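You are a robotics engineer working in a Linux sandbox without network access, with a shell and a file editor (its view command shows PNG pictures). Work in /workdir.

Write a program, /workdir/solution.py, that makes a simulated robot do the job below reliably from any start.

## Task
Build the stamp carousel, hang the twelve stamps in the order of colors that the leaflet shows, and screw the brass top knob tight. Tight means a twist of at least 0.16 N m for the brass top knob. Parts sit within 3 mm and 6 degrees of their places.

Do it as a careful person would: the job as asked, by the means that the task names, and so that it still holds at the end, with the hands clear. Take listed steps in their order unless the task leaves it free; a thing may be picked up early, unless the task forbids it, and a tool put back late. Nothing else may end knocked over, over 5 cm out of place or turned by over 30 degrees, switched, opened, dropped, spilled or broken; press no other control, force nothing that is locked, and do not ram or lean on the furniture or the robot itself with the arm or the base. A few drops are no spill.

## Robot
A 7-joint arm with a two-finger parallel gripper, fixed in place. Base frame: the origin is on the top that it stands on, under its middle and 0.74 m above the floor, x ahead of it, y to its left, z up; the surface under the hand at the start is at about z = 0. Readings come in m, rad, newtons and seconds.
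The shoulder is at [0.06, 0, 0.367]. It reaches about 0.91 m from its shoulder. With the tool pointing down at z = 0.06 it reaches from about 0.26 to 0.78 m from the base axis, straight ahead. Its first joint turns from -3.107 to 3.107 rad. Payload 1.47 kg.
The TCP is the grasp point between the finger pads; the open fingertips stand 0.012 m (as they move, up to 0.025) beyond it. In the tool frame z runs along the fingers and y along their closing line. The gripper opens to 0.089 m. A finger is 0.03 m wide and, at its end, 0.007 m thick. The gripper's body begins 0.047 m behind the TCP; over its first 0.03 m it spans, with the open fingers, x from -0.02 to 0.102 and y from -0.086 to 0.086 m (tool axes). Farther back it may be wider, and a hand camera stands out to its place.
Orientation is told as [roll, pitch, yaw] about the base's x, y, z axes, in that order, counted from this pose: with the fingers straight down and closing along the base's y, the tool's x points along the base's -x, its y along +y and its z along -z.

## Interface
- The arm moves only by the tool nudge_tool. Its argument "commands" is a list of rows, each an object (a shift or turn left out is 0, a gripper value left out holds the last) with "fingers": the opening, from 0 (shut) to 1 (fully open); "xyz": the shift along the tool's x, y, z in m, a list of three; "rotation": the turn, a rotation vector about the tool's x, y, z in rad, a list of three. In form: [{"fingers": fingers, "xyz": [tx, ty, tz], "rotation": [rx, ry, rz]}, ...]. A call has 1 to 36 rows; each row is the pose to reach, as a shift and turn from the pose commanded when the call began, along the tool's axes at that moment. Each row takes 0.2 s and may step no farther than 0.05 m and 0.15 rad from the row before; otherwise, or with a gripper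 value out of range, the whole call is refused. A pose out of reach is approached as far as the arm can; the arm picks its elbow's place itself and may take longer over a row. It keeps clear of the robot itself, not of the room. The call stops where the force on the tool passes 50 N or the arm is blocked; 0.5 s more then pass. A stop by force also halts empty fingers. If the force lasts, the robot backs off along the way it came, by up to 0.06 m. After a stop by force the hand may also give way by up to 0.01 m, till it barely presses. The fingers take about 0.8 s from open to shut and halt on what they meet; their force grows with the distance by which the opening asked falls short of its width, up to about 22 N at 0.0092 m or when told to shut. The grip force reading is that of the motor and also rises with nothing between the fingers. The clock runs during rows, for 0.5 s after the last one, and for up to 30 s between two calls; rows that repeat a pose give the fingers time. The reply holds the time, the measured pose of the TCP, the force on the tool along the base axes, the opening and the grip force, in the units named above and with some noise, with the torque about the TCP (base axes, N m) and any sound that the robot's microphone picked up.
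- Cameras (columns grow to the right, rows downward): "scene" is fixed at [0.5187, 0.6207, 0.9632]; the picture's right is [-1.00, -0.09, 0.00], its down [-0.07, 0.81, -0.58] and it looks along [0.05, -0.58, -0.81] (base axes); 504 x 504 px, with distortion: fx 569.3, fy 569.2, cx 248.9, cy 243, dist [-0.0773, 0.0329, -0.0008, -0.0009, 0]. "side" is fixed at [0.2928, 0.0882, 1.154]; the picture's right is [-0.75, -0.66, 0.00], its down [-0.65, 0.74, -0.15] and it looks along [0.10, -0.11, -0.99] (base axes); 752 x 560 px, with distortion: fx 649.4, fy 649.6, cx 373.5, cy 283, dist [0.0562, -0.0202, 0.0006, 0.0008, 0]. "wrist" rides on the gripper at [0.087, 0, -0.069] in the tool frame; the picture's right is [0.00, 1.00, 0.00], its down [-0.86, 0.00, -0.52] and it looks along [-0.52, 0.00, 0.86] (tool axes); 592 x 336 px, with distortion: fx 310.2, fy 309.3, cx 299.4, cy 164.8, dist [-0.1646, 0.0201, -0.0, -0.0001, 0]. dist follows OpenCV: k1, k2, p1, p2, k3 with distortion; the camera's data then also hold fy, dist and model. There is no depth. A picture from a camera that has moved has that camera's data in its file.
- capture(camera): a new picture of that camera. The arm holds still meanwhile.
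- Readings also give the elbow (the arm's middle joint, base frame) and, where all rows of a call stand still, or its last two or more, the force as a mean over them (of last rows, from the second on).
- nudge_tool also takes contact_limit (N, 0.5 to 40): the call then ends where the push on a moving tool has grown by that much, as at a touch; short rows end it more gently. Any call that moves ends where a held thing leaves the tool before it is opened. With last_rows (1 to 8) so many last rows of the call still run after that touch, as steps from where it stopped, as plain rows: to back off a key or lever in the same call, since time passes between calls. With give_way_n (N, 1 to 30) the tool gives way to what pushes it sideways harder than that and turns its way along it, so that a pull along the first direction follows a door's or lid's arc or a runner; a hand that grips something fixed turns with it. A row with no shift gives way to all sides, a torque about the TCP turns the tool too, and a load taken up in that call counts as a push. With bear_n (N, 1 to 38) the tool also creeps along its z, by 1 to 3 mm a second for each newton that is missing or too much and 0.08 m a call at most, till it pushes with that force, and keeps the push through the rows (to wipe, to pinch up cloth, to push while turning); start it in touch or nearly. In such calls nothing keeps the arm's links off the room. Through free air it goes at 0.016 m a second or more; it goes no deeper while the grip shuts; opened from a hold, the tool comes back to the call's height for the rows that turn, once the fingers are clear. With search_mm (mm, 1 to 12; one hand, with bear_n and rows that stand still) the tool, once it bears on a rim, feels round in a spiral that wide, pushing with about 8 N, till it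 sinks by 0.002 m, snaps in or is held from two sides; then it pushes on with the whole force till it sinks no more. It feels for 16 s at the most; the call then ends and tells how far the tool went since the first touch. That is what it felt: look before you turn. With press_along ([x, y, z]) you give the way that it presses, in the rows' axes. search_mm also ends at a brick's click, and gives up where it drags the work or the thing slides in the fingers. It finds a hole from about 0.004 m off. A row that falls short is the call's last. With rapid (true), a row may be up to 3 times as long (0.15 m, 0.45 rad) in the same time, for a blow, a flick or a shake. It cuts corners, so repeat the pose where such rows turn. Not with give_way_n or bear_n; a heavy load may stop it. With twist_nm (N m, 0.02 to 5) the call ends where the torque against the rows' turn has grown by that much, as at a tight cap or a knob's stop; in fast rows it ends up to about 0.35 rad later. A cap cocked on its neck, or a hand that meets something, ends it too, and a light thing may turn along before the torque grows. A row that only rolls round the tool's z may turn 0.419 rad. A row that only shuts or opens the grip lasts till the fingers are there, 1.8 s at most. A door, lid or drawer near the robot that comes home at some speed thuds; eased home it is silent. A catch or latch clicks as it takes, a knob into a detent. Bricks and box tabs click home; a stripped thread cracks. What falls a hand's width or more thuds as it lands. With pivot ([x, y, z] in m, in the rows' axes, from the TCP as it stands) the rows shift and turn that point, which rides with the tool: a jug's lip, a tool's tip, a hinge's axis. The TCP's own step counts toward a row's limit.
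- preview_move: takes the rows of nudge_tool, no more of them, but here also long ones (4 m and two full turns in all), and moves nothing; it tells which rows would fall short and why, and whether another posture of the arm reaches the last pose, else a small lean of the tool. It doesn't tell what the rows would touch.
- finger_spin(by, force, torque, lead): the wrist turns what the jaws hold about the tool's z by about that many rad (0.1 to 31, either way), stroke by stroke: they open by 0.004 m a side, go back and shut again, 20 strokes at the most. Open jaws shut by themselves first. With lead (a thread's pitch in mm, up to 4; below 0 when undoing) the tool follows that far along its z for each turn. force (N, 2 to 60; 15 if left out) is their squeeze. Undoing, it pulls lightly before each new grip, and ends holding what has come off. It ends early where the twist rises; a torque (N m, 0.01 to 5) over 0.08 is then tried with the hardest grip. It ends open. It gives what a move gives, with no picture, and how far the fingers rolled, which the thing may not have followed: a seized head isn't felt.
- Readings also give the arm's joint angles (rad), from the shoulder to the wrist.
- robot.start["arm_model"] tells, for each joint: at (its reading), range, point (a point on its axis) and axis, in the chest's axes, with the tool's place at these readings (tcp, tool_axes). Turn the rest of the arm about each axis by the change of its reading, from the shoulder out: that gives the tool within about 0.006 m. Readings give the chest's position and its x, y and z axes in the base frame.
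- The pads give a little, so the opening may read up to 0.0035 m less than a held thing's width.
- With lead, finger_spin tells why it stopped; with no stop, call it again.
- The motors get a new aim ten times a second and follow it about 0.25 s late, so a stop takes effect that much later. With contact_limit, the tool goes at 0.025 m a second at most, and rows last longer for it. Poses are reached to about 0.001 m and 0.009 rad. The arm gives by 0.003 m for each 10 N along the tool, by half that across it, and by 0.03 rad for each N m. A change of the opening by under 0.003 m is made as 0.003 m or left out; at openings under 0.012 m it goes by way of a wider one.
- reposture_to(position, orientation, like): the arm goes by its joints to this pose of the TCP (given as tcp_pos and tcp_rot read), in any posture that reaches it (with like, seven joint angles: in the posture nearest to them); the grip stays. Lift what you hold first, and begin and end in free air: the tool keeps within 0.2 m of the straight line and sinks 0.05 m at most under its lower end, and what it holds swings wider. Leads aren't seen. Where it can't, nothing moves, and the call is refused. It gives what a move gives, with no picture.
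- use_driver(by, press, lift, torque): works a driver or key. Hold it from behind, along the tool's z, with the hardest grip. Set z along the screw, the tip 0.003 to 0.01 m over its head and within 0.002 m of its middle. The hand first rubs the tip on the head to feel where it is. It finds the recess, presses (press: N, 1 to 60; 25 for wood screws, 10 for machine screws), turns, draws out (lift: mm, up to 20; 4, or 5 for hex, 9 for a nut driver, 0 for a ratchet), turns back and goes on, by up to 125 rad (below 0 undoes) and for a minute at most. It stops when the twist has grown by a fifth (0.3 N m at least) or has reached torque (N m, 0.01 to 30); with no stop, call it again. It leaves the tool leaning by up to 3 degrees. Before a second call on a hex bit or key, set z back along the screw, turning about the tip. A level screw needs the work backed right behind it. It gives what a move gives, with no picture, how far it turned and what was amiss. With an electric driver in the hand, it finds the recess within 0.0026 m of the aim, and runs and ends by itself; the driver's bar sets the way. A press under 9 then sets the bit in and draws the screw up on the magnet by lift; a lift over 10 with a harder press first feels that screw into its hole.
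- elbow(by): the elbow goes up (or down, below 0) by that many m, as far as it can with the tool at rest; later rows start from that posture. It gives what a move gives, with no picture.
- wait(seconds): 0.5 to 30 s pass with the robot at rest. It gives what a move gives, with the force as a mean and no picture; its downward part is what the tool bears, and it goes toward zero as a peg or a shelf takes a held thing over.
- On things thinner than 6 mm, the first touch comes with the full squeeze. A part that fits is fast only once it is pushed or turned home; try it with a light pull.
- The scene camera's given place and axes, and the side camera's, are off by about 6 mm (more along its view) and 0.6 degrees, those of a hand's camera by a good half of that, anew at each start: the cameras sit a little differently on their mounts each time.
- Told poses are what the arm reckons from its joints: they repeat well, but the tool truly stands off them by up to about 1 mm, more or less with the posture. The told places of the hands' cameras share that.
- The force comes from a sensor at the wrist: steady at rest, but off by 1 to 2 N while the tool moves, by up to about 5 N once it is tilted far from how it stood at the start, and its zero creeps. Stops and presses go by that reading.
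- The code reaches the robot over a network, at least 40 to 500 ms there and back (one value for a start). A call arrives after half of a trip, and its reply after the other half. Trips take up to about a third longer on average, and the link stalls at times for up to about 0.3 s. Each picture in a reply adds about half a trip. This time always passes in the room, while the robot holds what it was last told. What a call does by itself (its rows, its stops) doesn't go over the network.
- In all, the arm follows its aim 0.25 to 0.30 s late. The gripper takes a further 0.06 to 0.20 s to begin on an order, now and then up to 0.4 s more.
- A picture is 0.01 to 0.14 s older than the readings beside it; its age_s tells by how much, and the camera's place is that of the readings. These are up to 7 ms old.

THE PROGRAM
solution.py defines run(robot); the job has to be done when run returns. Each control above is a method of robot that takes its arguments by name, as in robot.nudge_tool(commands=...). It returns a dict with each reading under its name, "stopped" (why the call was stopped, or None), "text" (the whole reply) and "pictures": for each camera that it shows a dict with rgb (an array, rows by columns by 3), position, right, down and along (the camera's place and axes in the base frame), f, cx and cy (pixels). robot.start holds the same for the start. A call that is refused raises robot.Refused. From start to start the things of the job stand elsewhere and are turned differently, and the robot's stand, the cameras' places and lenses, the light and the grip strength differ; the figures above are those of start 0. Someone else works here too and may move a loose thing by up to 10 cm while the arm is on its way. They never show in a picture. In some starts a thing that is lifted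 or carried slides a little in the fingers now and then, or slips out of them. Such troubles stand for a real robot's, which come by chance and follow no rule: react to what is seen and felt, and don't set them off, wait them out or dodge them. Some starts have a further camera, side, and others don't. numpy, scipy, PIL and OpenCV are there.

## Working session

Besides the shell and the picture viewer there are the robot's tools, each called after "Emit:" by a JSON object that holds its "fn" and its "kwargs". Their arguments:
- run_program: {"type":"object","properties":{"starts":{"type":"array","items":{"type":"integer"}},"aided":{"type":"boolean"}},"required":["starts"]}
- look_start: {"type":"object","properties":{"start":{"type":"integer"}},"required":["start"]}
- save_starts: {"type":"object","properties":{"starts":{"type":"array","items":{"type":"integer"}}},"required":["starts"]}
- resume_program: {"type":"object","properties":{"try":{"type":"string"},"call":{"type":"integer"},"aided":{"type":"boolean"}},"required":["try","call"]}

Start 0 reads:
time: 0.0
tcp_pos: [0.3263, 0.2122, 0.2488]
tcp_rot: [0.0, 0.0, 0.0]
contact_force: [0.0, 0.0, 0.0]
moment: [0.0, 0.0, 0.0]
gripper_width: 0.0888
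gripper_force: 0.1
joint angles: [0.845, -0.333, -0.171, 2.613, -0.075, 0.859, -2.412]
elbow: [0.0351, -0.0409, 0.6611]
chest position: [-0.0001, 0.0001, 0.3671]
chest axes: [[1.0, 0.0, 0.0], [0.0, 1.0, 0.0], [0.0, 0.0, 1.0]]
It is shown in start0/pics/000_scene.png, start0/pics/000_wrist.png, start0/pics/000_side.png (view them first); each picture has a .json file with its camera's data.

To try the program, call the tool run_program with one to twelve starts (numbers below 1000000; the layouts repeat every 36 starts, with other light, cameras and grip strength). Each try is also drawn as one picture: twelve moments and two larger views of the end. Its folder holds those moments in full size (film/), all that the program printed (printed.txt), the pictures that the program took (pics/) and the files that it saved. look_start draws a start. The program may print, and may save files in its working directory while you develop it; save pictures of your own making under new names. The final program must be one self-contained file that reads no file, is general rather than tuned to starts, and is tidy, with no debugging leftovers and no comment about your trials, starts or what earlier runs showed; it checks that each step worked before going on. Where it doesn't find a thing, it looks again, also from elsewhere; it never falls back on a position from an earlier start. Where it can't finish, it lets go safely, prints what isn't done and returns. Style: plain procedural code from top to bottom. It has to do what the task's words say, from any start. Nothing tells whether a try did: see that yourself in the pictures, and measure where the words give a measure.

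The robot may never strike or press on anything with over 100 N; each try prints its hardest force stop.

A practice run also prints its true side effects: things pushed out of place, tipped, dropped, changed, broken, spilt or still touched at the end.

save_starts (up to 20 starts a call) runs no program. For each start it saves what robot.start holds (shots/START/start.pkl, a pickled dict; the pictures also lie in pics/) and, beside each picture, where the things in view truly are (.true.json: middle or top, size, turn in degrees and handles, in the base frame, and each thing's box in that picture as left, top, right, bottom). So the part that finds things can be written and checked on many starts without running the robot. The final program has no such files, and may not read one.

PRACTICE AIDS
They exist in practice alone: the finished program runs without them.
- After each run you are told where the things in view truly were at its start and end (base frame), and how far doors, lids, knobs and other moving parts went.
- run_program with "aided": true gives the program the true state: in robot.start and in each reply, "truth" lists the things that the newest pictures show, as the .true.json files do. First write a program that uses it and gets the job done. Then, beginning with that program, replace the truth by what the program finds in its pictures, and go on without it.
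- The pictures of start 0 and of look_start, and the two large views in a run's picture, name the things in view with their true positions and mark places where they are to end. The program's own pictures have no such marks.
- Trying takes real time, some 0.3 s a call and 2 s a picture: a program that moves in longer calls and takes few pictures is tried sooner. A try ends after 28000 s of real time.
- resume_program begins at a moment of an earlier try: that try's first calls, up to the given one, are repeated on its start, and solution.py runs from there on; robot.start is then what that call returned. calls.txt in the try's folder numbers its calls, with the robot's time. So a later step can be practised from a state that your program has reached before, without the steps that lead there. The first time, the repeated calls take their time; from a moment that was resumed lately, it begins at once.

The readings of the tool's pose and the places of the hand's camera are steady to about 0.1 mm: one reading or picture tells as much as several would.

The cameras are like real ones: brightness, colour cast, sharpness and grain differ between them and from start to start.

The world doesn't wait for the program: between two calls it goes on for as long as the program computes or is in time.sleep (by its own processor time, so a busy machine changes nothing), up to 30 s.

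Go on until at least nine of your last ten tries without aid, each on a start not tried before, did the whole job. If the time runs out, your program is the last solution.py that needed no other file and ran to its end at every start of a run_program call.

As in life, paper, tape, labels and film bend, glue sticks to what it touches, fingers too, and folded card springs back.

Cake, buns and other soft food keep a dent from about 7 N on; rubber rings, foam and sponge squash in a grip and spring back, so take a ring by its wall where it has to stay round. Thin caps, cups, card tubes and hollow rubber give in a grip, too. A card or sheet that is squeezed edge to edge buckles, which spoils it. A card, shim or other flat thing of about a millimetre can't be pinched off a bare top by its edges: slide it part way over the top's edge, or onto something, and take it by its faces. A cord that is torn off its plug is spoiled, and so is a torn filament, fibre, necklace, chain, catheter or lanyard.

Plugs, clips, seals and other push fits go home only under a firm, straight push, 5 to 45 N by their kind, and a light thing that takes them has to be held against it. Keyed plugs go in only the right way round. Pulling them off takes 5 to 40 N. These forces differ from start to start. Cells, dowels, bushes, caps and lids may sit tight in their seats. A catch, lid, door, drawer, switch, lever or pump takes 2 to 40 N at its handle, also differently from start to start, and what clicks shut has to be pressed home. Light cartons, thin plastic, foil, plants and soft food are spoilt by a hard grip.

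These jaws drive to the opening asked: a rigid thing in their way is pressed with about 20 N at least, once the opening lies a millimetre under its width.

```bash
cd /workdir; ls -laR . | head -50; for f in start0/pics/*.json; do echo $f; cat $f; echo; done; nproc; free -g; python3 -c "import cv2, scipy, numpy, sys; print(cv2.__version__, scipy.__version__, numpy.__version__, sys.version)"
```

```text
.:
total 16
drwxr-xr-x  4 agent agent 4096 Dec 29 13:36 .
drwxr-xr-x 22 root  root  4096 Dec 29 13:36 ..
drwxr-xr-x  2 agent agent 4096 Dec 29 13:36 pics
drwxr-xr-x  3 agent agent 4096 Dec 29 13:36 start0

./pics:
total 8
drwxr-xr-x 2 agent agent 4096 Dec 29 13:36 .
drwxr-xr-x 4 agent agent 4096 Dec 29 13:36 ..

./start0:
total 12
drwxr-xr-x 3 agent agent 4096 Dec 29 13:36 .
drwxr-xr-x 4 agent agent 4096 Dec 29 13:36 ..
drwxr-xr-x 2 agent agent 4096 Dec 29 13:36 pics

./start0/pics:
total 1096
drwxr-xr-x 2 agent agent   4096 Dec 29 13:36 .
drwxr-xr-x 3 agent agent   4096 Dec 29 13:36 ..
-rw-r--r-- 1 agent agent    279 Jan  1  1970 000_scene.json
-rw-r--r-- 1 agent agent 345080 Jan  1  1970 000_scene.png
-rw-r--r-- 1 agent agent    273 Jan  1  1970 000_side.json
-rw-r--r-- 1 agent agent 479697 Jan  1  1970 000_side.png
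-rw-r--r-- 1 agent agent    272 Jan  1  1970 000_wrist.json
-rw-r--r-- 1 agent agent 266274 Jan  1  1970 000_wrist.png
start0/pics/000_scene.json
{"position": [0.5187, 0.6207, 0.9632], "right": [-0.9963, -0.0864, 0.0], "down": [-0.0702, 0.8089, -0.5838], "along": [0.0505, -0.5816, -0.8119], "f": 569.3, "cx": 248.9, "cy": 243.0, "fy": 569.2, "dist": [-0.0773, 0.0329, -0.0008, -0.0009, 0], "model": "radial", "age_s": 0.058}
start0/pics/000_side.json
{"position": [0.2928, 0.0882, 1.154], "right": [-0.7518, -0.6594, 0.0], "down": [-0.6517, 0.7431, -0.1517], "along": [0.1, -0.1141, -0.9884], "f": 649.4, "cx": 373.5, "cy": 283.0, "fy": 649.6, "dist": [0.0562, -0.0202, 0.0006, 0.0008, 0], "model": "radial", "age_s": 0.104}
start0/pics/000_wrist.json
{"position": [0.2391, 0.2112, 0.3183], "right": [-0.002, 1.0, -0.0006], "down": [0.8557, 0.0021, 0.5173], "along": [0.5173, 0.0006, -0.8557], "f": 310.2, "cx": 299.4, "cy": 164.8, "fy": 309.3, "dist": [-0.1646, 0.0201, -0.0, -0.0001, 0], "model": "radial", "age_s": 0.027}
2
               total        used        free      shared  buff/cache   available
Mem:               3           0           3           0           0           3
Swap:              0           0           0
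4.12.0 1.16.1 2.3.5 3.13.15 (main, Aug  5 2026, 12:25:43) [GCC 15.3.0]
```

View /workdir/start0/pics/000_scene.png

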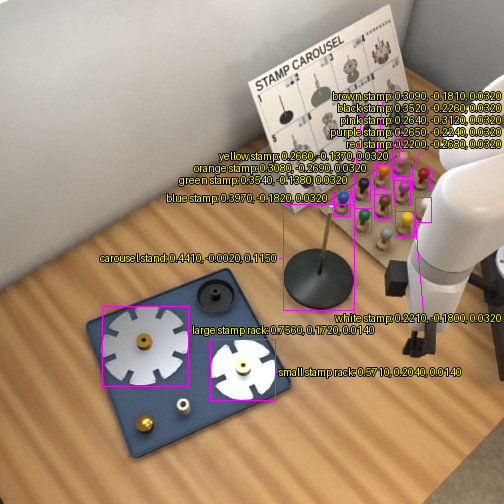

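View /workdir/start0/pics/000_wrist.png

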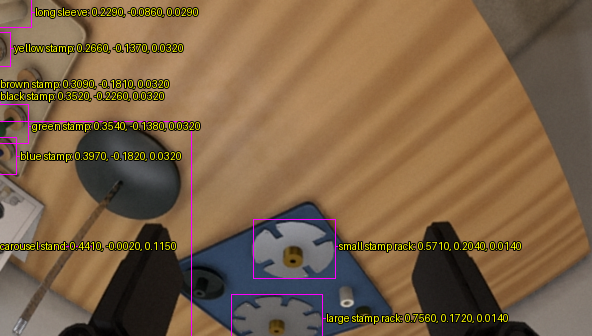

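View /workdir/start0/pics/000_side.png

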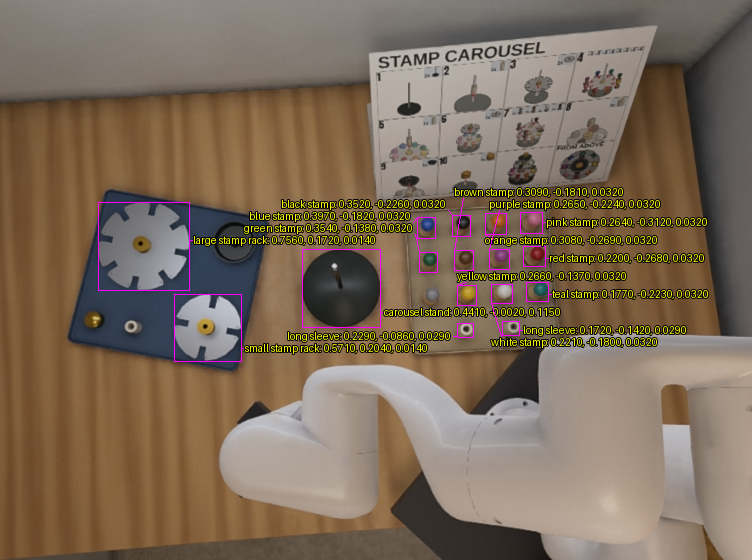

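Emit:
{"fn": "save_starts", "kwargs": {"starts": [0,1,2,3,4,5,6,7,8,9,10,11,12,13,14,15,16,17,18,19]}}

```text
shots/0: start.pkl, pics/000_scene.true.json, pics/000_wrist.true.json, pics/000_side.true.json
shots/1: start.pkl, pics/000_scene.true.json, pics/000_wrist.true.json, pics/000_side.true.json
shots/2: start.pkl, pics/000_scene.true.json, pics/000_wrist.true.json, pics/000_side.true.json
shots/3: start.pkl, pics/000_scene.true.json, pics/000_wrist.true.json, pics/000_side.true.json
shots/4: start.pkl, pics/000_scene.true.json, pics/000_wrist.true.json, pics/000_side.true.json
shots/5: start.pkl, pics/000_scene.true.json, pics/000_wrist.true.json, pics/000_side.true.json
shots/6: start.pkl, pics/000_scene.true.json, pics/000_wrist.true.json, pics/000_side.true.json
shots/7: start.pkl, pics/000_scene.true.json, pics/000_wrist.true.json, pics/000_side.true.json
shots/8: start.pkl, pics/000_scene.true.json, pics/000_wrist.true.json, pics/000_side.true.json
shots/9: start.pkl, pics/000_scene.true.json, pics/000_wrist.true.json, pics/000_side.true.json
shots/10: start.pkl, pics/000_scene.true.json, pics/000_wrist.true.json, pics/000_side.true.json
shots/11: start.pkl, pics/000_scene.true.json, pics/000_wrist.true.json, pics/000_side.true.json
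shots/12: start.pkl, pics/000_scene.true.json, pics/000_wrist.true.json, pics/000_side.true.json
shots/13: start.pkl, pics/000_scene.true.json, pics/000_wrist.true.json, pics/000_side.true.json
shots/14: start.pkl, pics/000_scene.true.json, pics/000_wrist.true.json, pics/000_side.true.json
shots/15: start.pkl, pics/000_scene.true.json, pics/000_wrist.true.json, pics/000_side.true.json
shots/16: start.pkl, pics/000_scene.true.json, pics/000_wrist.true.json, pics/000_side.true.json
shots/17: start.pkl, pics/000_scene.true.json, pics/000_wrist.true.json, pics/000_side.true.json
shots/18: start.pkl, pics/000_scene.true.json, pics/000_wrist.true.json, pics/000_side.true.json
shots/19: start.pkl, pics/000_scene.true.json, pics/000_wrist.true.json, pics/000_side.true.json
```

Emit:
{"fn": "save_starts", "kwargs": {"starts": [20,21,22,23,24,25,26,27,28,29,30,31,32,33,34,35,36,37,72,73]}}

```text
shots/20: start.pkl, pics/000_scene.true.json, pics/000_wrist.true.json
shots/21: start.pkl, pics/000_scene.true.json, pics/000_wrist.true.json, pics/000_side.true.json
shots/22: start.pkl, pics/000_scene.true.json, pics/000_wrist.true.json, pics/000_side.true.json
shots/23: start.pkl, pics/000_scene.true.json, pics/000_wrist.true.json, pics/000_side.true.json
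shots/24: start.pkl, pics/000_scene.true.json, pics/000_wrist.true.json, pics/000_side.true.json
shots/25: start.pkl, pics/000_scene.true.json, pics/000_wrist.true.json, pics/000_side.true.json
shots/26: start.pkl, pics/000_scene.true.json, pics/000_wrist.true.json, pics/000_side.true.json
shots/27: start.pkl, pics/000_scene.true.json, pics/000_wrist.true.json
shots/28: start.pkl, pics/000_scene.true.json, pics/000_wrist.true.json, pics/000_side.true.json
shots/29: start.pkl, pics/000_scene.true.json, pics/000_wrist.true.json, pics/000_side.true.json
shots/30: start.pkl, pics/000_scene.true.json, pics/000_wrist.true.json, pics/000_side.true.json
shots/31: start.pkl, pics/000_scene.true.json, pics/000_wrist.true.json, pics/000_side.true.json
shots/32: start.pkl, pics/000_scene.true.json, pics/000_wrist.true.json, pics/000_side.true.json
shots/33: start.pkl, pics/000_scene.true.json, pics/000_wrist.true.json, pics/000_side.true.json
shots/34: start.pkl, pics/000_scene.true.json, pics/000_wrist.true.json, pics/000_side.true.json
shots/35: start.pkl, pics/000_scene.true.json, pics/000_wrist.true.json, pics/000_side.true.json
shots/36: start.pkl, pics/000_scene.true.json, pics/000_wrist.true.json, pics/000_side.true.json
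shots/37: start.pkl, pics/000_scene.true.json, pics/000_wrist.true.json, pics/000_side.true.json
shots/72: start.pkl, pics/000_scene.true.json, pics/000_wrist.true.json
shots/73: start.pkl, pics/000_scene.true.json, pics/000_wrist.true.json, pics/000_side.true.json
```

```bash
cd /workdir; ls -R shots/0; cat shots/0/pics/000_side.true.json; python3 -c "
import pickle
d=pickle.load(open('shots/0/start.pkl','rb'))
for k,v in d.items():
    if k=='pictures':
        for c,p in v.items():
            print(c,{a:(b if a!='rgb' else (b.shape,b.dtype)) for a,b in p.items()})
    else: print(k,v)
"
```

```text
shots/0:
pics
start.pkl

shots/0/pics:
000_scene.json
000_scene.png
000_scene.true.json
000_side.json
000_side.png
000_side.true.json
000_wrist.json
000_wrist.png
000_wrist.true.json
{"time_s": 0.0, "things": [{"name": "carousel stand", "centre": [0.441, -0.002, 0.115], "size": [0.14, 0.14, 0.229], "yaw": -99.0, "tilt": 0, "foot_top_z": [0.0, 0.229], "box": [302, 249, 380, 327]}, {"name": "long sleeve", "centre": [0.229, -0.086, 0.029], "size": [0.02, 0.02, 0.05], "yaw": -136.0, "tilt": 0, "foot_top_z": [0.004, 0.054], "box": [457, 323, 473, 337]}, {"name": "large stamp rack", "centre": [0.756, 0.172, 0.014], "size": [0.159, 0.159, 0.02], "yaw": -149.0, "tilt": 0, "foot_top_z": [0.004, 0.024], "box": [98, 202, 189, 290]}, {"name": "red stamp", "centre": [0.22, -0.268, 0.032], "size": [0.03, 0.03, 0.056], "yaw": -136.0, "tilt": 0, "foot_top_z": [0.004, 0.06], "box": [523, 246, 545, 266]}, {"name": "orange stamp", "centre": [0.308, -0.269, 0.032], "size": [0.03, 0.03, 0.056], "yaw": -136.0, "tilt": 0, "foot_top_z": [0.004, 0.06], "box": [485, 213, 506, 234]}, {"name": "yellow stamp", "centre": [0.266, -0.137, 0.032], "size": [0.03, 0.03, 0.056], "yaw": -136.0, "tilt": 0, "foot_top_z":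 [0.004, 0.06], "box": [457, 285, 476, 305]}, {"name": "green stamp", "centre": [0.354, -0.138, 0.032], "size": [0.03, 0.03, 0.056], "yaw": -136.0, "tilt": 0, "foot_top_z": [0.004, 0.06], "box": [419, 252, 437, 272]}, {"name": "teal stamp", "centre": [0.177, -0.223, 0.032], "size": [0.03, 0.03, 0.056], "yaw": -136.0, "tilt": 0, "foot_top_z": [0.004, 0.06], "box": [526, 282, 548, 301]}, {"name": "blue stamp", "centre": [0.397, -0.182, 0.032], "size": [0.03, 0.03, 0.056], "yaw": -136.0, "tilt": 0, "foot_top_z": [0.004, 0.06], "box": [417, 217, 435, 238]}, {"name": "purple stamp", "centre": [0.265, -0.224, 0.032], "size": [0.03, 0.03, 0.056], "yaw": -136.0, "tilt": 0, "foot_top_z": [0.004, 0.06], "box": [489, 249, 509, 269]}, {"name": "pink stamp", "centre": [0.264, -0.312, 0.032], "size": [0.03, 0.03, 0.056], "yaw": -136.0, "tilt": 0, "foot_top_z": [0.004, 0.06], "box": [520, 212, 542, 233]}, {"name": "long sleeve", "centre": [0.172, -0.142, 0.029], "size": [0.02, 0.02, 0.05], "yaw": -136.0, "tilt": 0, "foot_top_z": [0.004, 0.054], "box": [502, 321, 519, 335]}, {"name": "small stamp rack", "centre": [0.571, 0.204, 0.014], "size": [0.115, 0.115, 0.02], "yaw": -149.0, "tilt": 0, "foot_top_z": [0.004, 0.024], "box": [174, 294, 241, 361]}, {"name": "black stamp", "centre": [0.352, -0.226, 0.032], "size": [0.03, 0.03, 0.056], "yaw": -136.0, "tilt": 0, "foot_top_z": [0.004, 0.06], "box": [452, 215, 470, 236]}, {"name": "white stamp", "centre": [0.221, -0.18, 0.032], "size": [0.03, 0.03, 0.056], "yaw": -136.0, "tilt": 0, "foot_top_z": [0.004, 0.06], "box": [491, 284, 512, 303]}, {"name": "brown stamp", "centre": [0.309, -0.181, 0.032], "size": [0.03, 0.03, 0.056], "yaw": -136.0, "tilt": 0, "foot_top_z": [0.004, 0.06], "box": [454, 250, 473, 270]}]}stopped None
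text time: 0.0
tcp_pos: [0.3263, 0.2122, 0.2488]
tcp_rot: [0.0, 0.0, 0.0]
contact_force: [0.0, 0.0, 0.0]
moment: [0.0, 0.0, 0.0]
gripper_width: 0.0888
gripper_force: 0.1
joint angles: [0.845, -0.333, -0.171, 2.613, -0.075, 0.859, -2.412]
elbow: [0.0351, -0.0409, 0.6611]
chest position: [-0.0001, 0.0001, 0.3671]
chest axes: [[1.0, 0.0, 0.0], [0.0, 1.0, 0.0], [0.0, 0.0, 1.0]]
time 0.0
tcp_pos [0.3263, 0.2122, 0.2488]
tcp_rot [0.0, 0.0, 0.0]
contact_force [0.0, 0.0, 0.0]
moment [0.0, 0.0, 0.0]
gripper_width 0.0888
gripper_force 0.1
joint angles [0.845, -0.333, -0.171, 2.613, -0.075, 0.859, -2.412]
elbow [0.0351, -0.0409, 0.6611]
chest position [-0.0001, 0.0001, 0.3671]
chest axes [[1.0, 0.0, 0.0], [0.0, 1.0, 0.0], [0.0, 0.0, 1.0]]
scene {'position': array([0.5187, 0.6207, 0.9632]), 'right': array([-0.9963, -0.0864,  0.    ]), 'down': array([-0.0702,  0.8089, -0.5838]), 'along': array([ 0.0505, -0.5816, -0.8119]), 'f': 569.3, 'cx': 248.9, 'cy': 243.0, 'fy': 569.2, 'dist': array([-0.0773,  0.0329, -0.0008, -0.0009,  0.    ]), 'model': 'radial', 'age_s': 0.058, 'rgb': ((504, 504, 3), dtype('uint8'))}
wrist {'position': array([0.2391, 0.2112, 0.3183]), 'right': array([-2.e-03,  1.e+00, -6.e-04]), 'down': array([0.8557, 0.0021, 0.5173]), 'along': array([ 5.173e-01,  6.000e-04, -8.557e-01]), 'f': 310.2, 'cx': 299.4, 'cy': 164.8, 'fy': 309.3, 'dist': array([-1.646e-01,  2.010e-02, -0.000e+00, -1.000e-04,  0.000e+00]), 'model': 'radial', 'age_s': 0.027, 'rgb': ((336, 592, 3), dtype('uint8'))}
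side {'position': array([0.2928, 0.0882, 1.154 ]), 'right': array([-0.7518, -0.6594,  0.    ]), 'down': array([-0.6517,  0.7431, -0.1517]), 'along': array([ 0.1   , -0.1141, -0.9884]), 'f': 649.4, 'cx': 373.5, 'cy': 283.0, 'fy': 649.6, 'dist': array([ 0.0562, -0.0202,  0.0006,  0.0008,  0.    ]), 'model': 'radial', 'age_s': 0.104, 'rgb': ((560, 752, 3), dtype('uint8'))}
arm_model {'at': [0.84474, -0.33388, -0.17139, 2.61363, -0.07435, 0.85853, -2.41117], 'range': [[-3.05433, 3.05433], [-2.02458, 2.05949], [-3.05433, 3.05433], [-0.05236, 3.15905], [-3.05433, 3.05433], [-1.65806, 3.10669], [-3.05433, 3.05433]], 'point': [[0.06, 0.0, 0.0], [0.06, 0.0, 0.0], [-0.0038, -0.0718, 0.2768], [0.0354, -0.0412, 0.2938], [0.2699, 0.1613, 0.1285], [0.2699, 0.1613, 0.1285], [0.3265, 0.2121, 0.0315]], 'axis': [[0.0, 0.0, 1.0], [-0.7478, 0.6639, 0.0], [-0.2176, -0.2451, 0.9448], [-0.6298, 0.7747, 0.0559], [0.5636, 0.5054, -0.6534], [-0.6678, 0.7444, -0.0003], [0.0004, -0.0001, -1.0]], 'slides': [False, False, False, False, False, False, False], 'tcp': [0.3265, 0.212, -0.1183], 'tool_axes': [[-1.0, -0.0008, -0.0004], [-0.0008, 1.0, -0.0001], [0.0004, -0.0001, -1.0]]}
```

```bash
cd /workdir; mkdir -p view; cat > tools.py <<'E'
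import pickle, json, glob, numpy as np, cv2
def load(s): return pickle.load(open(f'shots/{s}/start.pkl','rb'))
def truth(s):
    out=[]
    for f in glob.glob(f'shots/{s}/pics/*.true.json'):
        for t in json.load(open(f))['things']:
            if not any(o['name']==t['name'] and np.allclose(o['centre'],t['centre'],atol=2e-3) for o in out): out.append(t)
    return out
def save(name,rgb): cv2.imwrite('view/'+name, np.ascontiguousarray(rgb[...,::-1]))
def grid(ims,n):
    h=max(i.shape[0] for i in ims); w=max(i.shape[1] for i in ims)
    rows=(len(ims)+n-1)//n
    g=np.zeros((rows*h,n*w,3),np.uint8)
    for k,i in enumerate(ims): g[k//n*h:k//n*h+i.shape[0],k%n*w:k%n*w+i.shape[1]]=i
    return g
E
python3 -c "
from tools import *
for s in list(range(38))+[72,73]:
    T=truth(s); d=load(s)
    print(s, d['tcp_pos'], [ (c,p['rgb'].shape[:2],round(p['f'])) for c,p in d['pictures'].items()], d['pictures']['scene']['position'])
    print('    ', [(t['name'],t['centre'],t['yaw']) for t in T if not t['name'].endswith('stamp')], [(t['name'],t['centre'],t['yaw']) for t in T if t['name'].endswith('stamp')][:1], len([t for t in T if t['name'].endswith('stamp')]))
names={}
for s in range(36):
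    for t in truth(s): names.setdefault(t['name'],set()).add(tuple(t['size']))
print(names)
for k in range(3):
    save(f'scenes{k}.png',grid([load(s)['pictures']['scene']['rgb'] for s in range(k*12,k*12+12)],4))
"
```

```text
0 [0.3263, 0.2122, 0.2488] [('scene', (504, 504), 569), ('wrist', (336, 592), 310), ('side', (560, 752), 649)] [0.5187 0.6207 0.9632]
     [('carousel stand', [0.441, -0.002, 0.115], -99.0), ('long sleeve', [0.229, -0.086, 0.029], -136.0), ('large stamp rack', [0.756, 0.172, 0.014], -149.0), ('long sleeve', [0.172, -0.142, 0.029], -136.0), ('small stamp rack', [0.571, 0.204, 0.014], -149.0)] [('red stamp', [0.22, -0.268, 0.032], -136.0)] 11
1 [0.3332, -0.2187, 0.2483] [('scene', (504, 504), 641), ('wrist', (336, 592), 310), ('side', (560, 752), 600)] [-0.0313 -0.0821  1.4079]
     [('carousel stand', [0.446, -0.353, 0.115], -177.0), ('long sleeve', [0.2, -0.234, 0.029], -180.0), ('large stamp rack', [0.769, -0.363, 0.014], 175.0), ('long sleeve', [0.12, -0.235, 0.029], -180.0), ('small stamp rack', [0.639, -0.228, 0.014], 175.0)] [('red stamp', [0.068, -0.359, 0.032], -180.0)] 11
2 [0.0229, -0.5001, 0.2487] [('scene', (504, 504), 641), ('wrist', (336, 592), 310), ('side', (560, 752), 510)] [0.4654 0.1448 1.4226]
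     [('carousel stand', [0.314, -0.335, 0.115], -174.0), ('long sleeve', [0.1, -0.237, 0.029], -180.0), ('large stamp rack', [0.675, -0.392, 0.014], -180.0), ('long sleeve', [0.02, -0.237, 0.029], -180.0), ('small stamp rack', [0.532, -0.27, 0.014], -180.0)] [('red stamp', [-0.033, -0.361, 0.032], -180.0)] 11
3 [0.2495, -0.2692, 0.3295] [('scene', (504, 504), 502), ('wrist', (336, 592), 310), ('side', (560, 752), 640)] [0.35   0.4493 1.0865]
     [('carousel stand', [0.503, 0.027, 0.115], -139.0), ('long sleeve', [0.274, -0.062, 0.029], -135.0), ('large stamp rack', [0.762, 0.262, 0.014], -130.0), ('long sleeve', [0.217, -0.118, 0.029], -135.0), ('small stamp rack', [0.577, 0.231, 0.014], -130.0)] [('red stamp', [0.267, -0.243, 0.032], -135.0)] 11
4 [0.3565, -0.3263, 0.288] [('scene', (504, 504), 518), ('wrist', (336, 592), 310), ('side', (560, 752), 742)] [0.9013 0.2627 0.8396]
     [('carousel stand', [0.4, -0.366, 0.115], -177.0), ('long sleeve', [0.2, -0.237, 0.029], -180.0), ('large stamp rack', [0.738, -0.368, 0.014], 171.0), ('long sleeve', [0.12, -0.237, 0.029], -180.0), ('small stamp rack', [0.616, -0.224, 0.014], 171.0)] [('red stamp', [0.067, -0.361, 0.032], -180.0)] 11
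5 [0.3885, 0.2513, 0.3542] [('scene', (504, 504), 254), ('wrist', (336, 592), 310), ('side', (560, 752), 742)] [0.2224 0.4962 0.5557]
     [('carousel stand', [0.414, 0.022, 0.115], -159.0), ('long sleeve', [0.203, -0.062, 0.029], -135.0), ('large stamp rack', [0.676, 0.253, 0.014], -131.0), ('long sleeve', [0.146, -0.118, 0.029], -135.0), ('small stamp rack', [0.49, 0.225, 0.014], -131.0)] [('red stamp', [0.197, -0.243, 0.032], -135.0)] 11
6 [0.352, -0.2071, 0.3222] [('scene', (504, 504), 497), ('wrist', (336, 592), 310), ('side', (560, 752), 698)] [0.1535 0.2137 1.0916]
     [('carousel stand', [0.473, 0.089, 0.115], -144.0), ('long sleeve', [0.274, 0.009, 0.029], -135.0), ('large stamp rack', [0.789, 0.312, 0.014], -126.0), ('long sleeve', [0.217, -0.047, 0.029], -135.0), ('small stamp rack', [0.607, 0.267, 0.014], -126.0)] [('red stamp', [0.267, -0.173, 0.032], -135.0)] 11
7 [0.4464, 0.2717, 0.2504] [('scene', (504, 504), 423), ('wrist', (336, 592), 310), ('side', (560, 752), 541)] [-0.2051 -0.1086  0.9084]
     [('carousel stand', [0.477, -0.04, 0.115], -160.0), ('long sleeve', [0.238, -0.097, 0.029], -135.0), ('large stamp rack', [0.712, 0.194, 0.014], -142.0), ('long sleeve', [0.182, -0.153, 0.029], -135.0), ('small stamp rack', [0.525, 0.201, 0.014], -142.0)] [('red stamp', [0.232, -0.279, 0.032], -135.0)] 11
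8 [0.4348, 0.3103, 0.3311] [('scene', (504, 504), 254), ('wrist', (336, 592), 310), ('side', (560, 752), 701)] [0.3998 0.6457 0.5553]
     [('carousel stand', [0.4, 0.026, 0.115], -153.0), ('long sleeve', [0.203, -0.062, 0.029], -135.0), ('large stamp rack', [0.675, 0.251, 0.014], -130.0), ('long sleeve', [0.146, -0.118, 0.029], -135.0), ('small stamp rack', [0.49, 0.22, 0.014], -130.0)] [('red stamp', [0.197, -0.243, 0.032], -135.0)] 11
9 [0.4673, 0.2582, 0.2541] [('scene', (504, 504), 229), ('wrist', (336, 592), 310), ('side', (560, 752), 668)] [0.2216 0.6459 0.5554]
     [('carousel stand', [0.445, 0.028, 0.115], -144.0), ('long sleeve', [0.203, -0.062, 0.029], -135.0), ('large stamp rack', [0.694, 0.269, 0.014], -126.0), ('long sleeve', [0.146, -0.118, 0.029], -135.0), ('small stamp rack', [0.512, 0.224, 0.014], -126.0)] [('red stamp', [0.197, -0.243, 0.032], -135.0)] 11
10 [0.4764, 0.2413, 0.2968] [('scene', (504, 504), 208), ('wrist', (336, 592), 310), ('side', (560, 752), 663)] [0.0519 0.6473 0.7145]
     [('carousel stand', [0.464, 0.031, 0.115], -135.0), ('long sleeve', [0.238, -0.026, 0.029], -135.0), ('large stamp rack', [0.695, 0.26, 0.014], -136.0), ('long sleeve', [0.182, -0.083, 0.029], -135.0), ('small stamp rack', [0.507, 0.247, 0.014], -136.0)] [('red stamp', [0.232, -0.208, 0.032], -135.0)] 11
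11 [0.4743, 0.2451, 0.3169] [('scene', (504, 504), 509), ('wrist', (336, 592), 310), ('side', (560, 752), 731)] [-0.0983  0.5068  1.0629]
     [('carousel stand', [0.317, 0.322, 0.115], -115.0), ('long sleeve', [0.237, 0.1, 0.029], -90.0), ('large stamp rack', [0.361, 0.657, 0.014], -90.0), ('long sleeve', [0.237, 0.02, 0.029], -90.0), ('small stamp rack', [0.239, 0.514, 0.014], -90.0)] [('red stamp', [0.361, -0.033, 0.032], -90.0)] 11
12 [0.0529, 0.376, 0.2523] [('scene', (504, 504), 498), ('wrist', (336, 592), 310), ('side', (560, 752), 670)] [0.2272 0.2306 1.1249]
     [('carousel stand', [0.31, 0.424, 0.115], -76.0), ('long sleeve', [0.237, 0.2, 0.029], -90.0), ('large stamp rack', [0.362, 0.735, 0.014], -90.0), ('long sleeve', [0.237, 0.12, 0.029], -90.0), ('small stamp rack', [0.24, 0.592, 0.014], -90.0)] [('red stamp', [0.361, 0.067, 0.032], -90.0)] 11
13 [0.4279, 0.3198, 0.3297] [('scene', (504, 504), 547), ('wrist', (336, 592), 310), ('side', (560, 752), 742)] [ 0.2318 -0.0938  1.1124]
     [('carousel stand', [0.544, 0.06, 0.115], -141.0), ('long sleeve', [0.309, -0.026, 0.029], -135.0), ('large stamp rack', [0.825, 0.262, 0.014], -133.0), ('long sleeve', [0.252, -0.083, 0.029], -135.0), ('small stamp rack', [0.638, 0.24, 0.014], -133.0)] [('red stamp', [0.303, -0.208, 0.032], -135.0)] 11
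14 [0.4565, 0.0753, 0.2753] [('scene', (504, 504), 246), ('wrist', (336, 592), 310), ('side', (560, 752), 643)] [0.2217 0.4966 0.7149]
     [('carousel stand', [0.447, 0.067, 0.115], -123.0), ('long sleeve', [0.238, -0.026, 0.029], -135.0), ('large stamp rack', [0.72, 0.257, 0.014], -156.0), ('long sleeve', [0.182, -0.083, 0.029], -135.0), ('small stamp rack', [0.54, 0.312, 0.014], -156.0)] [('red stamp', [0.232, -0.208, 0.032], -135.0)] 11
15 [0.4881, 0.2161, 0.255] [('scene', (504, 504), 249), ('wrist', (336, 592), 310), ('side', (560, 752), 521)] [0.2222 0.497  0.5549]
     [('carousel stand', [0.502, 0.034, 0.115], -133.0), ('long sleeve', [0.274, -0.062, 0.029], -135.0), ('large stamp rack', [0.754, 0.219, 0.014], -138.0), ('long sleeve', [0.217, -0.118, 0.029], -135.0), ('small stamp rack', [0.566, 0.214, 0.014], -138.0)] [('red stamp', [0.267, -0.243, 0.032], -135.0)] 11
16 [0.2971, -0.2181, 0.3128] [('scene', (504, 504), 503), ('wrist', (336, 592), 310), ('side', (560, 752), 498)] [0.373  0.465  1.0967]
     [('carousel stand', [0.537, 0.045, 0.115], -132.0), ('long sleeve', [0.309, -0.026, 0.029], -135.0), ('large stamp rack', [0.799, 0.301, 0.014], -135.0), ('long sleeve', [0.252, -0.083, 0.029], -135.0), ('small stamp rack', [0.612, 0.287, 0.014], -135.0)] [('red stamp', [0.303, -0.208, 0.032], -135.0)] 11
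17 [0.4528, -0.0007, 0.3144] [('scene', (504, 504), 636), ('wrist', (336, 592), 310), ('side', (560, 752), 688)] [0.3942 0.6016 1.4062]
     [('carousel stand', [0.545, 0.067, 0.115], -139.0), ('long sleeve', [0.309, -0.026, 0.029], -135.0), ('large stamp rack', [0.83, 0.28, 0.014], -124.0), ('long sleeve', [0.252, -0.083, 0.029], -135.0), ('small stamp rack', [0.648, 0.231, 0.014], -124.0)] [('red stamp', [0.303, -0.208, 0.032], -135.0)] 11
18 [0.3911, 0.0162, 0.3516] [('scene', (504, 504), 474), ('wrist', (336, 592), 310), ('side', (560, 752), 519)] [-0.0544  0.5002  1.0765]
     [('carousel stand', [0.313, 0.429, 0.115], -84.0), ('long sleeve', [0.237, 0.2, 0.029], -90.0), ('large stamp rack', [0.374, 0.739, 0.014], -88.0), ('long sleeve', [0.237, 0.12, 0.029], -90.0), ('small stamp rack', [0.258, 0.591, 0.014], -88.0)] [('red stamp', [0.361, 0.067, 0.032], -90.0)] 11
19 [0.256, -0.2787, 0.3178] [('scene', (504, 504), 268), ('wrist', (336, 592), 310), ('side', (560, 752), 742)] [0.3997 0.4946 0.7173]
     [('carousel stand', [0.423, -0.349, 0.115], 173.0), ('long sleeve', [0.2, -0.237, 0.029], -180.0), ('large stamp rack', [0.79, -0.384, 0.014], -166.0), ('long sleeve', [0.12, -0.237, 0.029], -180.0), ('small stamp rack', [0.622, -0.299, 0.014], -166.0)] [('red stamp', [0.067, -0.361, 0.032], -180.0)] 11
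20 [0.3748, -0.2642, 0.3011] [('scene', (504, 504), 492), ('wrist', (336, 592), 310)] [0.3545 0.4621 1.0876]
     [('carousel stand', [0.482, 0.055, 0.115], -129.0), ('long sleeve', [0.238, -0.026, 0.029], -135.0), ('large stamp rack', [0.725, 0.293, 0.014], -126.0), ('long sleeve', [0.182, -0.083, 0.029], -135.0), ('small stamp rack', [0.542, 0.248, 0.014], -126.0)] [('red stamp', [0.232, -0.208, 0.032], -135.0)] 11
21 [0.2415, -0.29, 0.2545] [('scene', (504, 504), 490), ('wrist', (336, 592), 310), ('side', (560, 752), 715)] [0.2027 0.2011 1.1192]
     [('carousel stand', [0.48, 0.017, 0.115], -156.0), ('long sleeve', [0.274, -0.062, 0.029], -135.0), ('large stamp rack', [0.762, 0.283, 0.014], -112.0), ('long sleeve', [0.217, -0.118, 0.029], -135.0), ('small stamp rack', [0.595, 0.196, 0.014], -112.0)] [('red stamp', [0.267, -0.243, 0.032], -135.0)] 11
22 [0.0559, -0.4226, 0.3391] [('scene', (504, 504), 501), ('wrist', (336, 592), 310), ('side', (560, 752), 742)] [0.339  0.1053 1.092 ]
     [('carousel stand', [0.416, -0.339, 0.115], 169.0), ('long sleeve', [0.2, -0.237, 0.029], -180.0), ('large stamp rack', [0.774, -0.346, 0.014], -173.0), ('long sleeve', [0.12, -0.237, 0.029], -180.0), ('small stamp rack', [0.618, -0.242, 0.014], -173.0)] [('red stamp', [0.067, -0.361, 0.032], -180.0)] 11
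23 [0.4449, -0.1263, 0.3023] [('scene', (504, 504), 543), ('wrist', (336, 592), 310), ('side', (560, 752), 742)] [0.4602 0.4131 1.1276]
     [('carousel stand', [0.503, 0.117, 0.115], -138.0), ('long sleeve', [0.274, 0.009, 0.029], -135.0), ('large stamp rack', [0.78, 0.312, 0.014], -139.0), ('long sleeve', [0.217, -0.047, 0.029], -135.0), ('small stamp rack', [0.592, 0.311, 0.014], -139.0)] [('red stamp', [0.267, -0.173, 0.032], -135.0)] 11
24 [0.4255, -0.1039, 0.3087] [('scene', (504, 504), 516), ('wrist', (336, 592), 310), ('side', (560, 752), 694)] [0.4912 0.6213 0.9618]
     [('carousel stand', [0.404, 0.036, 0.115], -133.0), ('long sleeve', [0.203, -0.062, 0.029], -135.0), ('large stamp rack', [0.691, 0.227, 0.014], -136.0), ('long sleeve', [0.146, -0.118, 0.029], -135.0), ('small stamp rack', [0.503, 0.216, 0.014], -136.0)] [('red stamp', [0.197, -0.243, 0.032], -135.0)] 11
25 [0.4604, -0.0528, 0.3032] [('scene', (504, 504), 448), ('wrist', (336, 592), 310), ('side', (560, 752), 742)] [0.5038 0.3773 1.0986]
     [('carousel stand', [0.471, 0.028, 0.115], -130.0), ('long sleeve', [0.244, -0.02, 0.029], -135.0), ('large stamp rack', [0.702, 0.246, 0.014], -141.0), ('long sleeve', [0.188, -0.076, 0.029], -135.0), ('small stamp rack', [0.514, 0.25, 0.014], -141.0)] [('red stamp', [0.237, -0.202, 0.032], -135.0)] 11
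26 [0.4921, -0.2079, 0.2775] [('scene', (504, 504), 210), ('wrist', (336, 592), 310), ('side', (560, 752), 566)] [0.2228 0.4975 0.715 ]
     [('carousel stand', [0.44, 0.053, 0.115], -125.0), ('long sleeve', [0.238, -0.026, 0.029], -135.0), ('large stamp rack', [0.728, 0.309, 0.014], -118.0), ('long sleeve', [0.182, -0.083, 0.029], -135.0), ('small stamp rack', [0.553, 0.239, 0.014], -118.0)] [('red stamp', [0.232, -0.208, 0.032], -135.0)] 11
27 [0.247, 0.2624, 0.2941] [('scene', (504, 504), 456), ('wrist', (336, 592), 310)] [0.2551 0.2709 1.1151]
     [('carousel stand', [0.538, 0.107, 0.115], -140.0), ('long sleeve', [0.309, 0.045, 0.029], -135.0), ('large stamp rack', [0.804, 0.349, 0.014], -130.0), ('long sleeve', [0.252, -0.012, 0.029], -135.0), ('small stamp rack', [0.619, 0.319, 0.014], -130.0)] [('red stamp', [0.303, -0.137, 0.032], -135.0)] 11
28 [0.4518, 0.1005, 0.3491] [('scene', (504, 504), 506), ('wrist', (336, 592), 310), ('side', (560, 752), 682)] [0.1775 0.2938 1.0993]
     [('carousel stand', [0.503, 0.03, 0.115], -120.0), ('long sleeve', [0.274, -0.062, 0.029], -135.0), ('large stamp rack', [0.759, 0.256, 0.014], -133.0), ('long sleeve', [0.217, -0.118, 0.029], -135.0), ('small stamp rack', [0.572, 0.233, 0.014], -133.0)] [('red stamp', [0.267, -0.243, 0.032], -135.0)] 11
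29 [0.448, 0.1437, 0.3478] [('scene', (504, 504), 474), ('wrist', (336, 592), 310), ('side', (560, 752), 692)] [0.1686 0.3586 1.1082]
     [('carousel stand', [0.454, 0.085, 0.115], -153.0), ('long sleeve', [0.238, -0.026, 0.029], -135.0), ('large stamp rack', [0.735, 0.264, 0.014], -143.0), ('long sleeve', [0.182, -0.083, 0.029], -135.0), ('small stamp rack', [0.547, 0.277, 0.014], -143.0)] [('red stamp', [0.232, -0.208, 0.032], -135.0)] 11
30 [0.2817, -0.3444, 0.2979] [('scene', (504, 504), 434), ('wrist', (336, 592), 310), ('side', (560, 752), 709)] [ 0.4466 -0.0658  1.1552]
     [('carousel stand', [0.397, -0.361, 0.115], 168.0), ('long sleeve', [0.2, -0.237, 0.029], -180.0), ('large stamp rack', [0.75, -0.393, 0.014], 161.0), ('long sleeve', [0.12, -0.237, 0.029], -180.0), ('small stamp rack', [0.656, -0.23, 0.014], 161.0)] [('red stamp', [0.067, -0.361, 0.032], -180.0)] 11
31 [0.46, 0.0485, 0.3021] [('scene', (504, 504), 259), ('wrist', (336, 592), 310), ('side', (560, 752), 522)] [0.3994 0.497  0.7144]
     [('carousel stand', [0.554, 0.043, 0.115], -130.0), ('long sleeve', [0.309, -0.026, 0.029], -135.0), ('large stamp rack', [0.792, 0.255, 0.014], -144.0), ('long sleeve', [0.252, -0.083, 0.029], -135.0), ('small stamp rack', [0.605, 0.27, 0.014], -144.0)] [('red stamp', [0.303, -0.208, 0.032], -135.0)] 11
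32 [0.4011, -0.1389, 0.3459] [('scene', (504, 504), 505), ('wrist', (336, 592), 310), ('side', (560, 752), 660)] [0.4467 0.2122 1.132 ]
     [('carousel stand', [0.453, -0.042, 0.115], -139.0), ('long sleeve', [0.238, -0.097, 0.029], -135.0), ('large stamp rack', [0.711, 0.231, 0.014], -111.0), ('long sleeve', [0.182, -0.153, 0.029], -135.0), ('small stamp rack', [0.547, 0.14, 0.014], -111.0)] [('red stamp', [0.232, -0.279, 0.032], -135.0)] 11
33 [0.4507, 0.1045, 0.2715] [('scene', (504, 504), 209), ('wrist', (336, 592), 310), ('side', (560, 752), 486)] [0.2216 0.6452 0.5563]
     [('carousel stand', [0.532, 0.026, 0.115], -132.0), ('long sleeve', [0.309, -0.026, 0.029], -135.0), ('large stamp rack', [0.823, 0.274, 0.014], -127.0), ('long sleeve', [0.252, -0.083, 0.029], -135.0), ('small stamp rack', [0.639, 0.234, 0.014], -127.0)] [('red stamp', [0.303, -0.208, 0.032], -135.0)] 11
34 [0.3939, 0.3111, 0.2807] [('scene', (504, 504), 518), ('wrist', (336, 592), 310), ('side', (560, 752), 544)] [0.4989 0.5174 1.0657]
     [('carousel stand', [0.574, 0.07, 0.115], -136.0), ('long sleeve', [0.344, 0.009, 0.029], -135.0), ('large stamp rack', [0.821, 0.288, 0.014], -139.0), ('long sleeve', [0.288, -0.047, 0.029], -135.0), ('small stamp rack', [0.633, 0.286, 0.014], -139.0)] [('red stamp', [0.338, -0.173, 0.032], -135.0)] 11
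35 [0.4604, 0.0399, 0.2617] [('scene', (504, 504), 500), ('wrist', (336, 592), 310), ('side', (560, 752), 742)] [0.1355 0.3329 1.071 ]
     [('carousel stand', [0.429, 0.0, 0.115], -128.0), ('long sleeve', [0.203, -0.062, 0.029], -135.0), ('large stamp rack', [0.666, 0.24, 0.014], -133.0), ('long sleeve', [0.146, -0.118, 0.029], -135.0), ('small stamp rack', [0.479, 0.217, 0.014], -133.0)] [('red stamp', [0.197, -0.243, 0.032], -135.0)] 11
36 [0.3931, -0.2664, 0.3131] [('scene', (504, 504), 483), ('wrist', (336, 592), 310), ('side', (560, 752), 716)] [0.2872 0.3977 1.0864]
     [('carousel stand', [0.441, -0.002, 0.115], -99.0), ('long sleeve', [0.229, -0.086, 0.029], -136.0), ('large stamp rack', [0.756, 0.172, 0.014], -149.0), ('long sleeve', [0.172, -0.142, 0.029], -136.0), ('small stamp rack', [0.571, 0.204, 0.014], -149.0)] [('red stamp', [0.22, -0.268, 0.032], -136.0)] 11
37 [0.4571, -0.0713, 0.3531] [('scene', (504, 504), 474), ('wrist', (336, 592), 310), ('side', (560, 752), 685)] [ 0.1358 -0.0347  1.084 ]
     [('carousel stand', [0.446, -0.353, 0.115], -177.0), ('long sleeve', [0.2, -0.234, 0.029], -179.0), ('large stamp rack', [0.77, -0.362, 0.014], 175.0), ('long sleeve', [0.12, -0.235, 0.029], -179.0), ('small stamp rack', [0.639, -0.227, 0.014], 175.0)] [('red stamp', [0.068, -0.359, 0.032], -179.0)] 11
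72 [0.2889, -0.233, 0.2497] [('scene', (504, 504), 497), ('wrist', (336, 592), 310)] [0.1693 0.2736 1.1032]
     [('carousel stand', [0.441, -0.002, 0.115], -99.0), ('long sleeve', [0.229, -0.086, 0.029], -136.0), ('large stamp rack', [0.756, 0.172, 0.014], -149.0), ('long sleeve', [0.172, -0.142, 0.029], -136.0), ('small stamp rack', [0.571, 0.204, 0.014], -149.0)] [('red stamp', [0.22, -0.268, 0.032], -136.0)] 11
73 [0.4636, -0.1886, 0.2769] [('scene', (504, 504), 228), ('wrist', (336, 592), 310), ('side', (560, 752), 519)] [0.4007 0.4945 0.5575]
     [('carousel stand', [0.446, -0.353, 0.115], -177.0), ('long sleeve', [0.2, -0.234, 0.029], -179.0), ('large stamp rack', [0.77, -0.362, 0.014], 175.0), ('long sleeve', [0.12, -0.235, 0.029], -179.0), ('small stamp rack', [0.639, -0.227, 0.014], 175.0)] [('red stamp', [0.068, -0.359, 0.032], -179.0)] 11
{'carousel stand': {(0.14, 0.14, 0.229)}, 'long sleeve': {(0.02, 0.02, 0.05)}, 'large stamp rack': {(0.159, 0.159, 0.02)}, 'red stamp': {(0.03, 0.03, 0.056)}, 'orange stamp': {(0.03, 0.03, 0.056)}, 'yellow stamp': {(0.03, 0.03, 0.056)}, 'green stamp': {(0.03, 0.03, 0.056)}, 'teal stamp': {(0.03, 0.03, 0.056)}, 'blue stamp': {(0.03, 0.03, 0.056)}, 'purple stamp': {(0.03, 0.03, 0.056)}, 'pink stamp': {(0.03, 0.03, 0.056)}, 'small stamp rack': {(0.115, 0.115, 0.02)}, 'black stamp': {(0.03, 0.03, 0.056)}, 'white stamp': {(0.03, 0.03, 0.056)}, 'brown stamp': {(0.03, 0.03, 0.056)}}
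```

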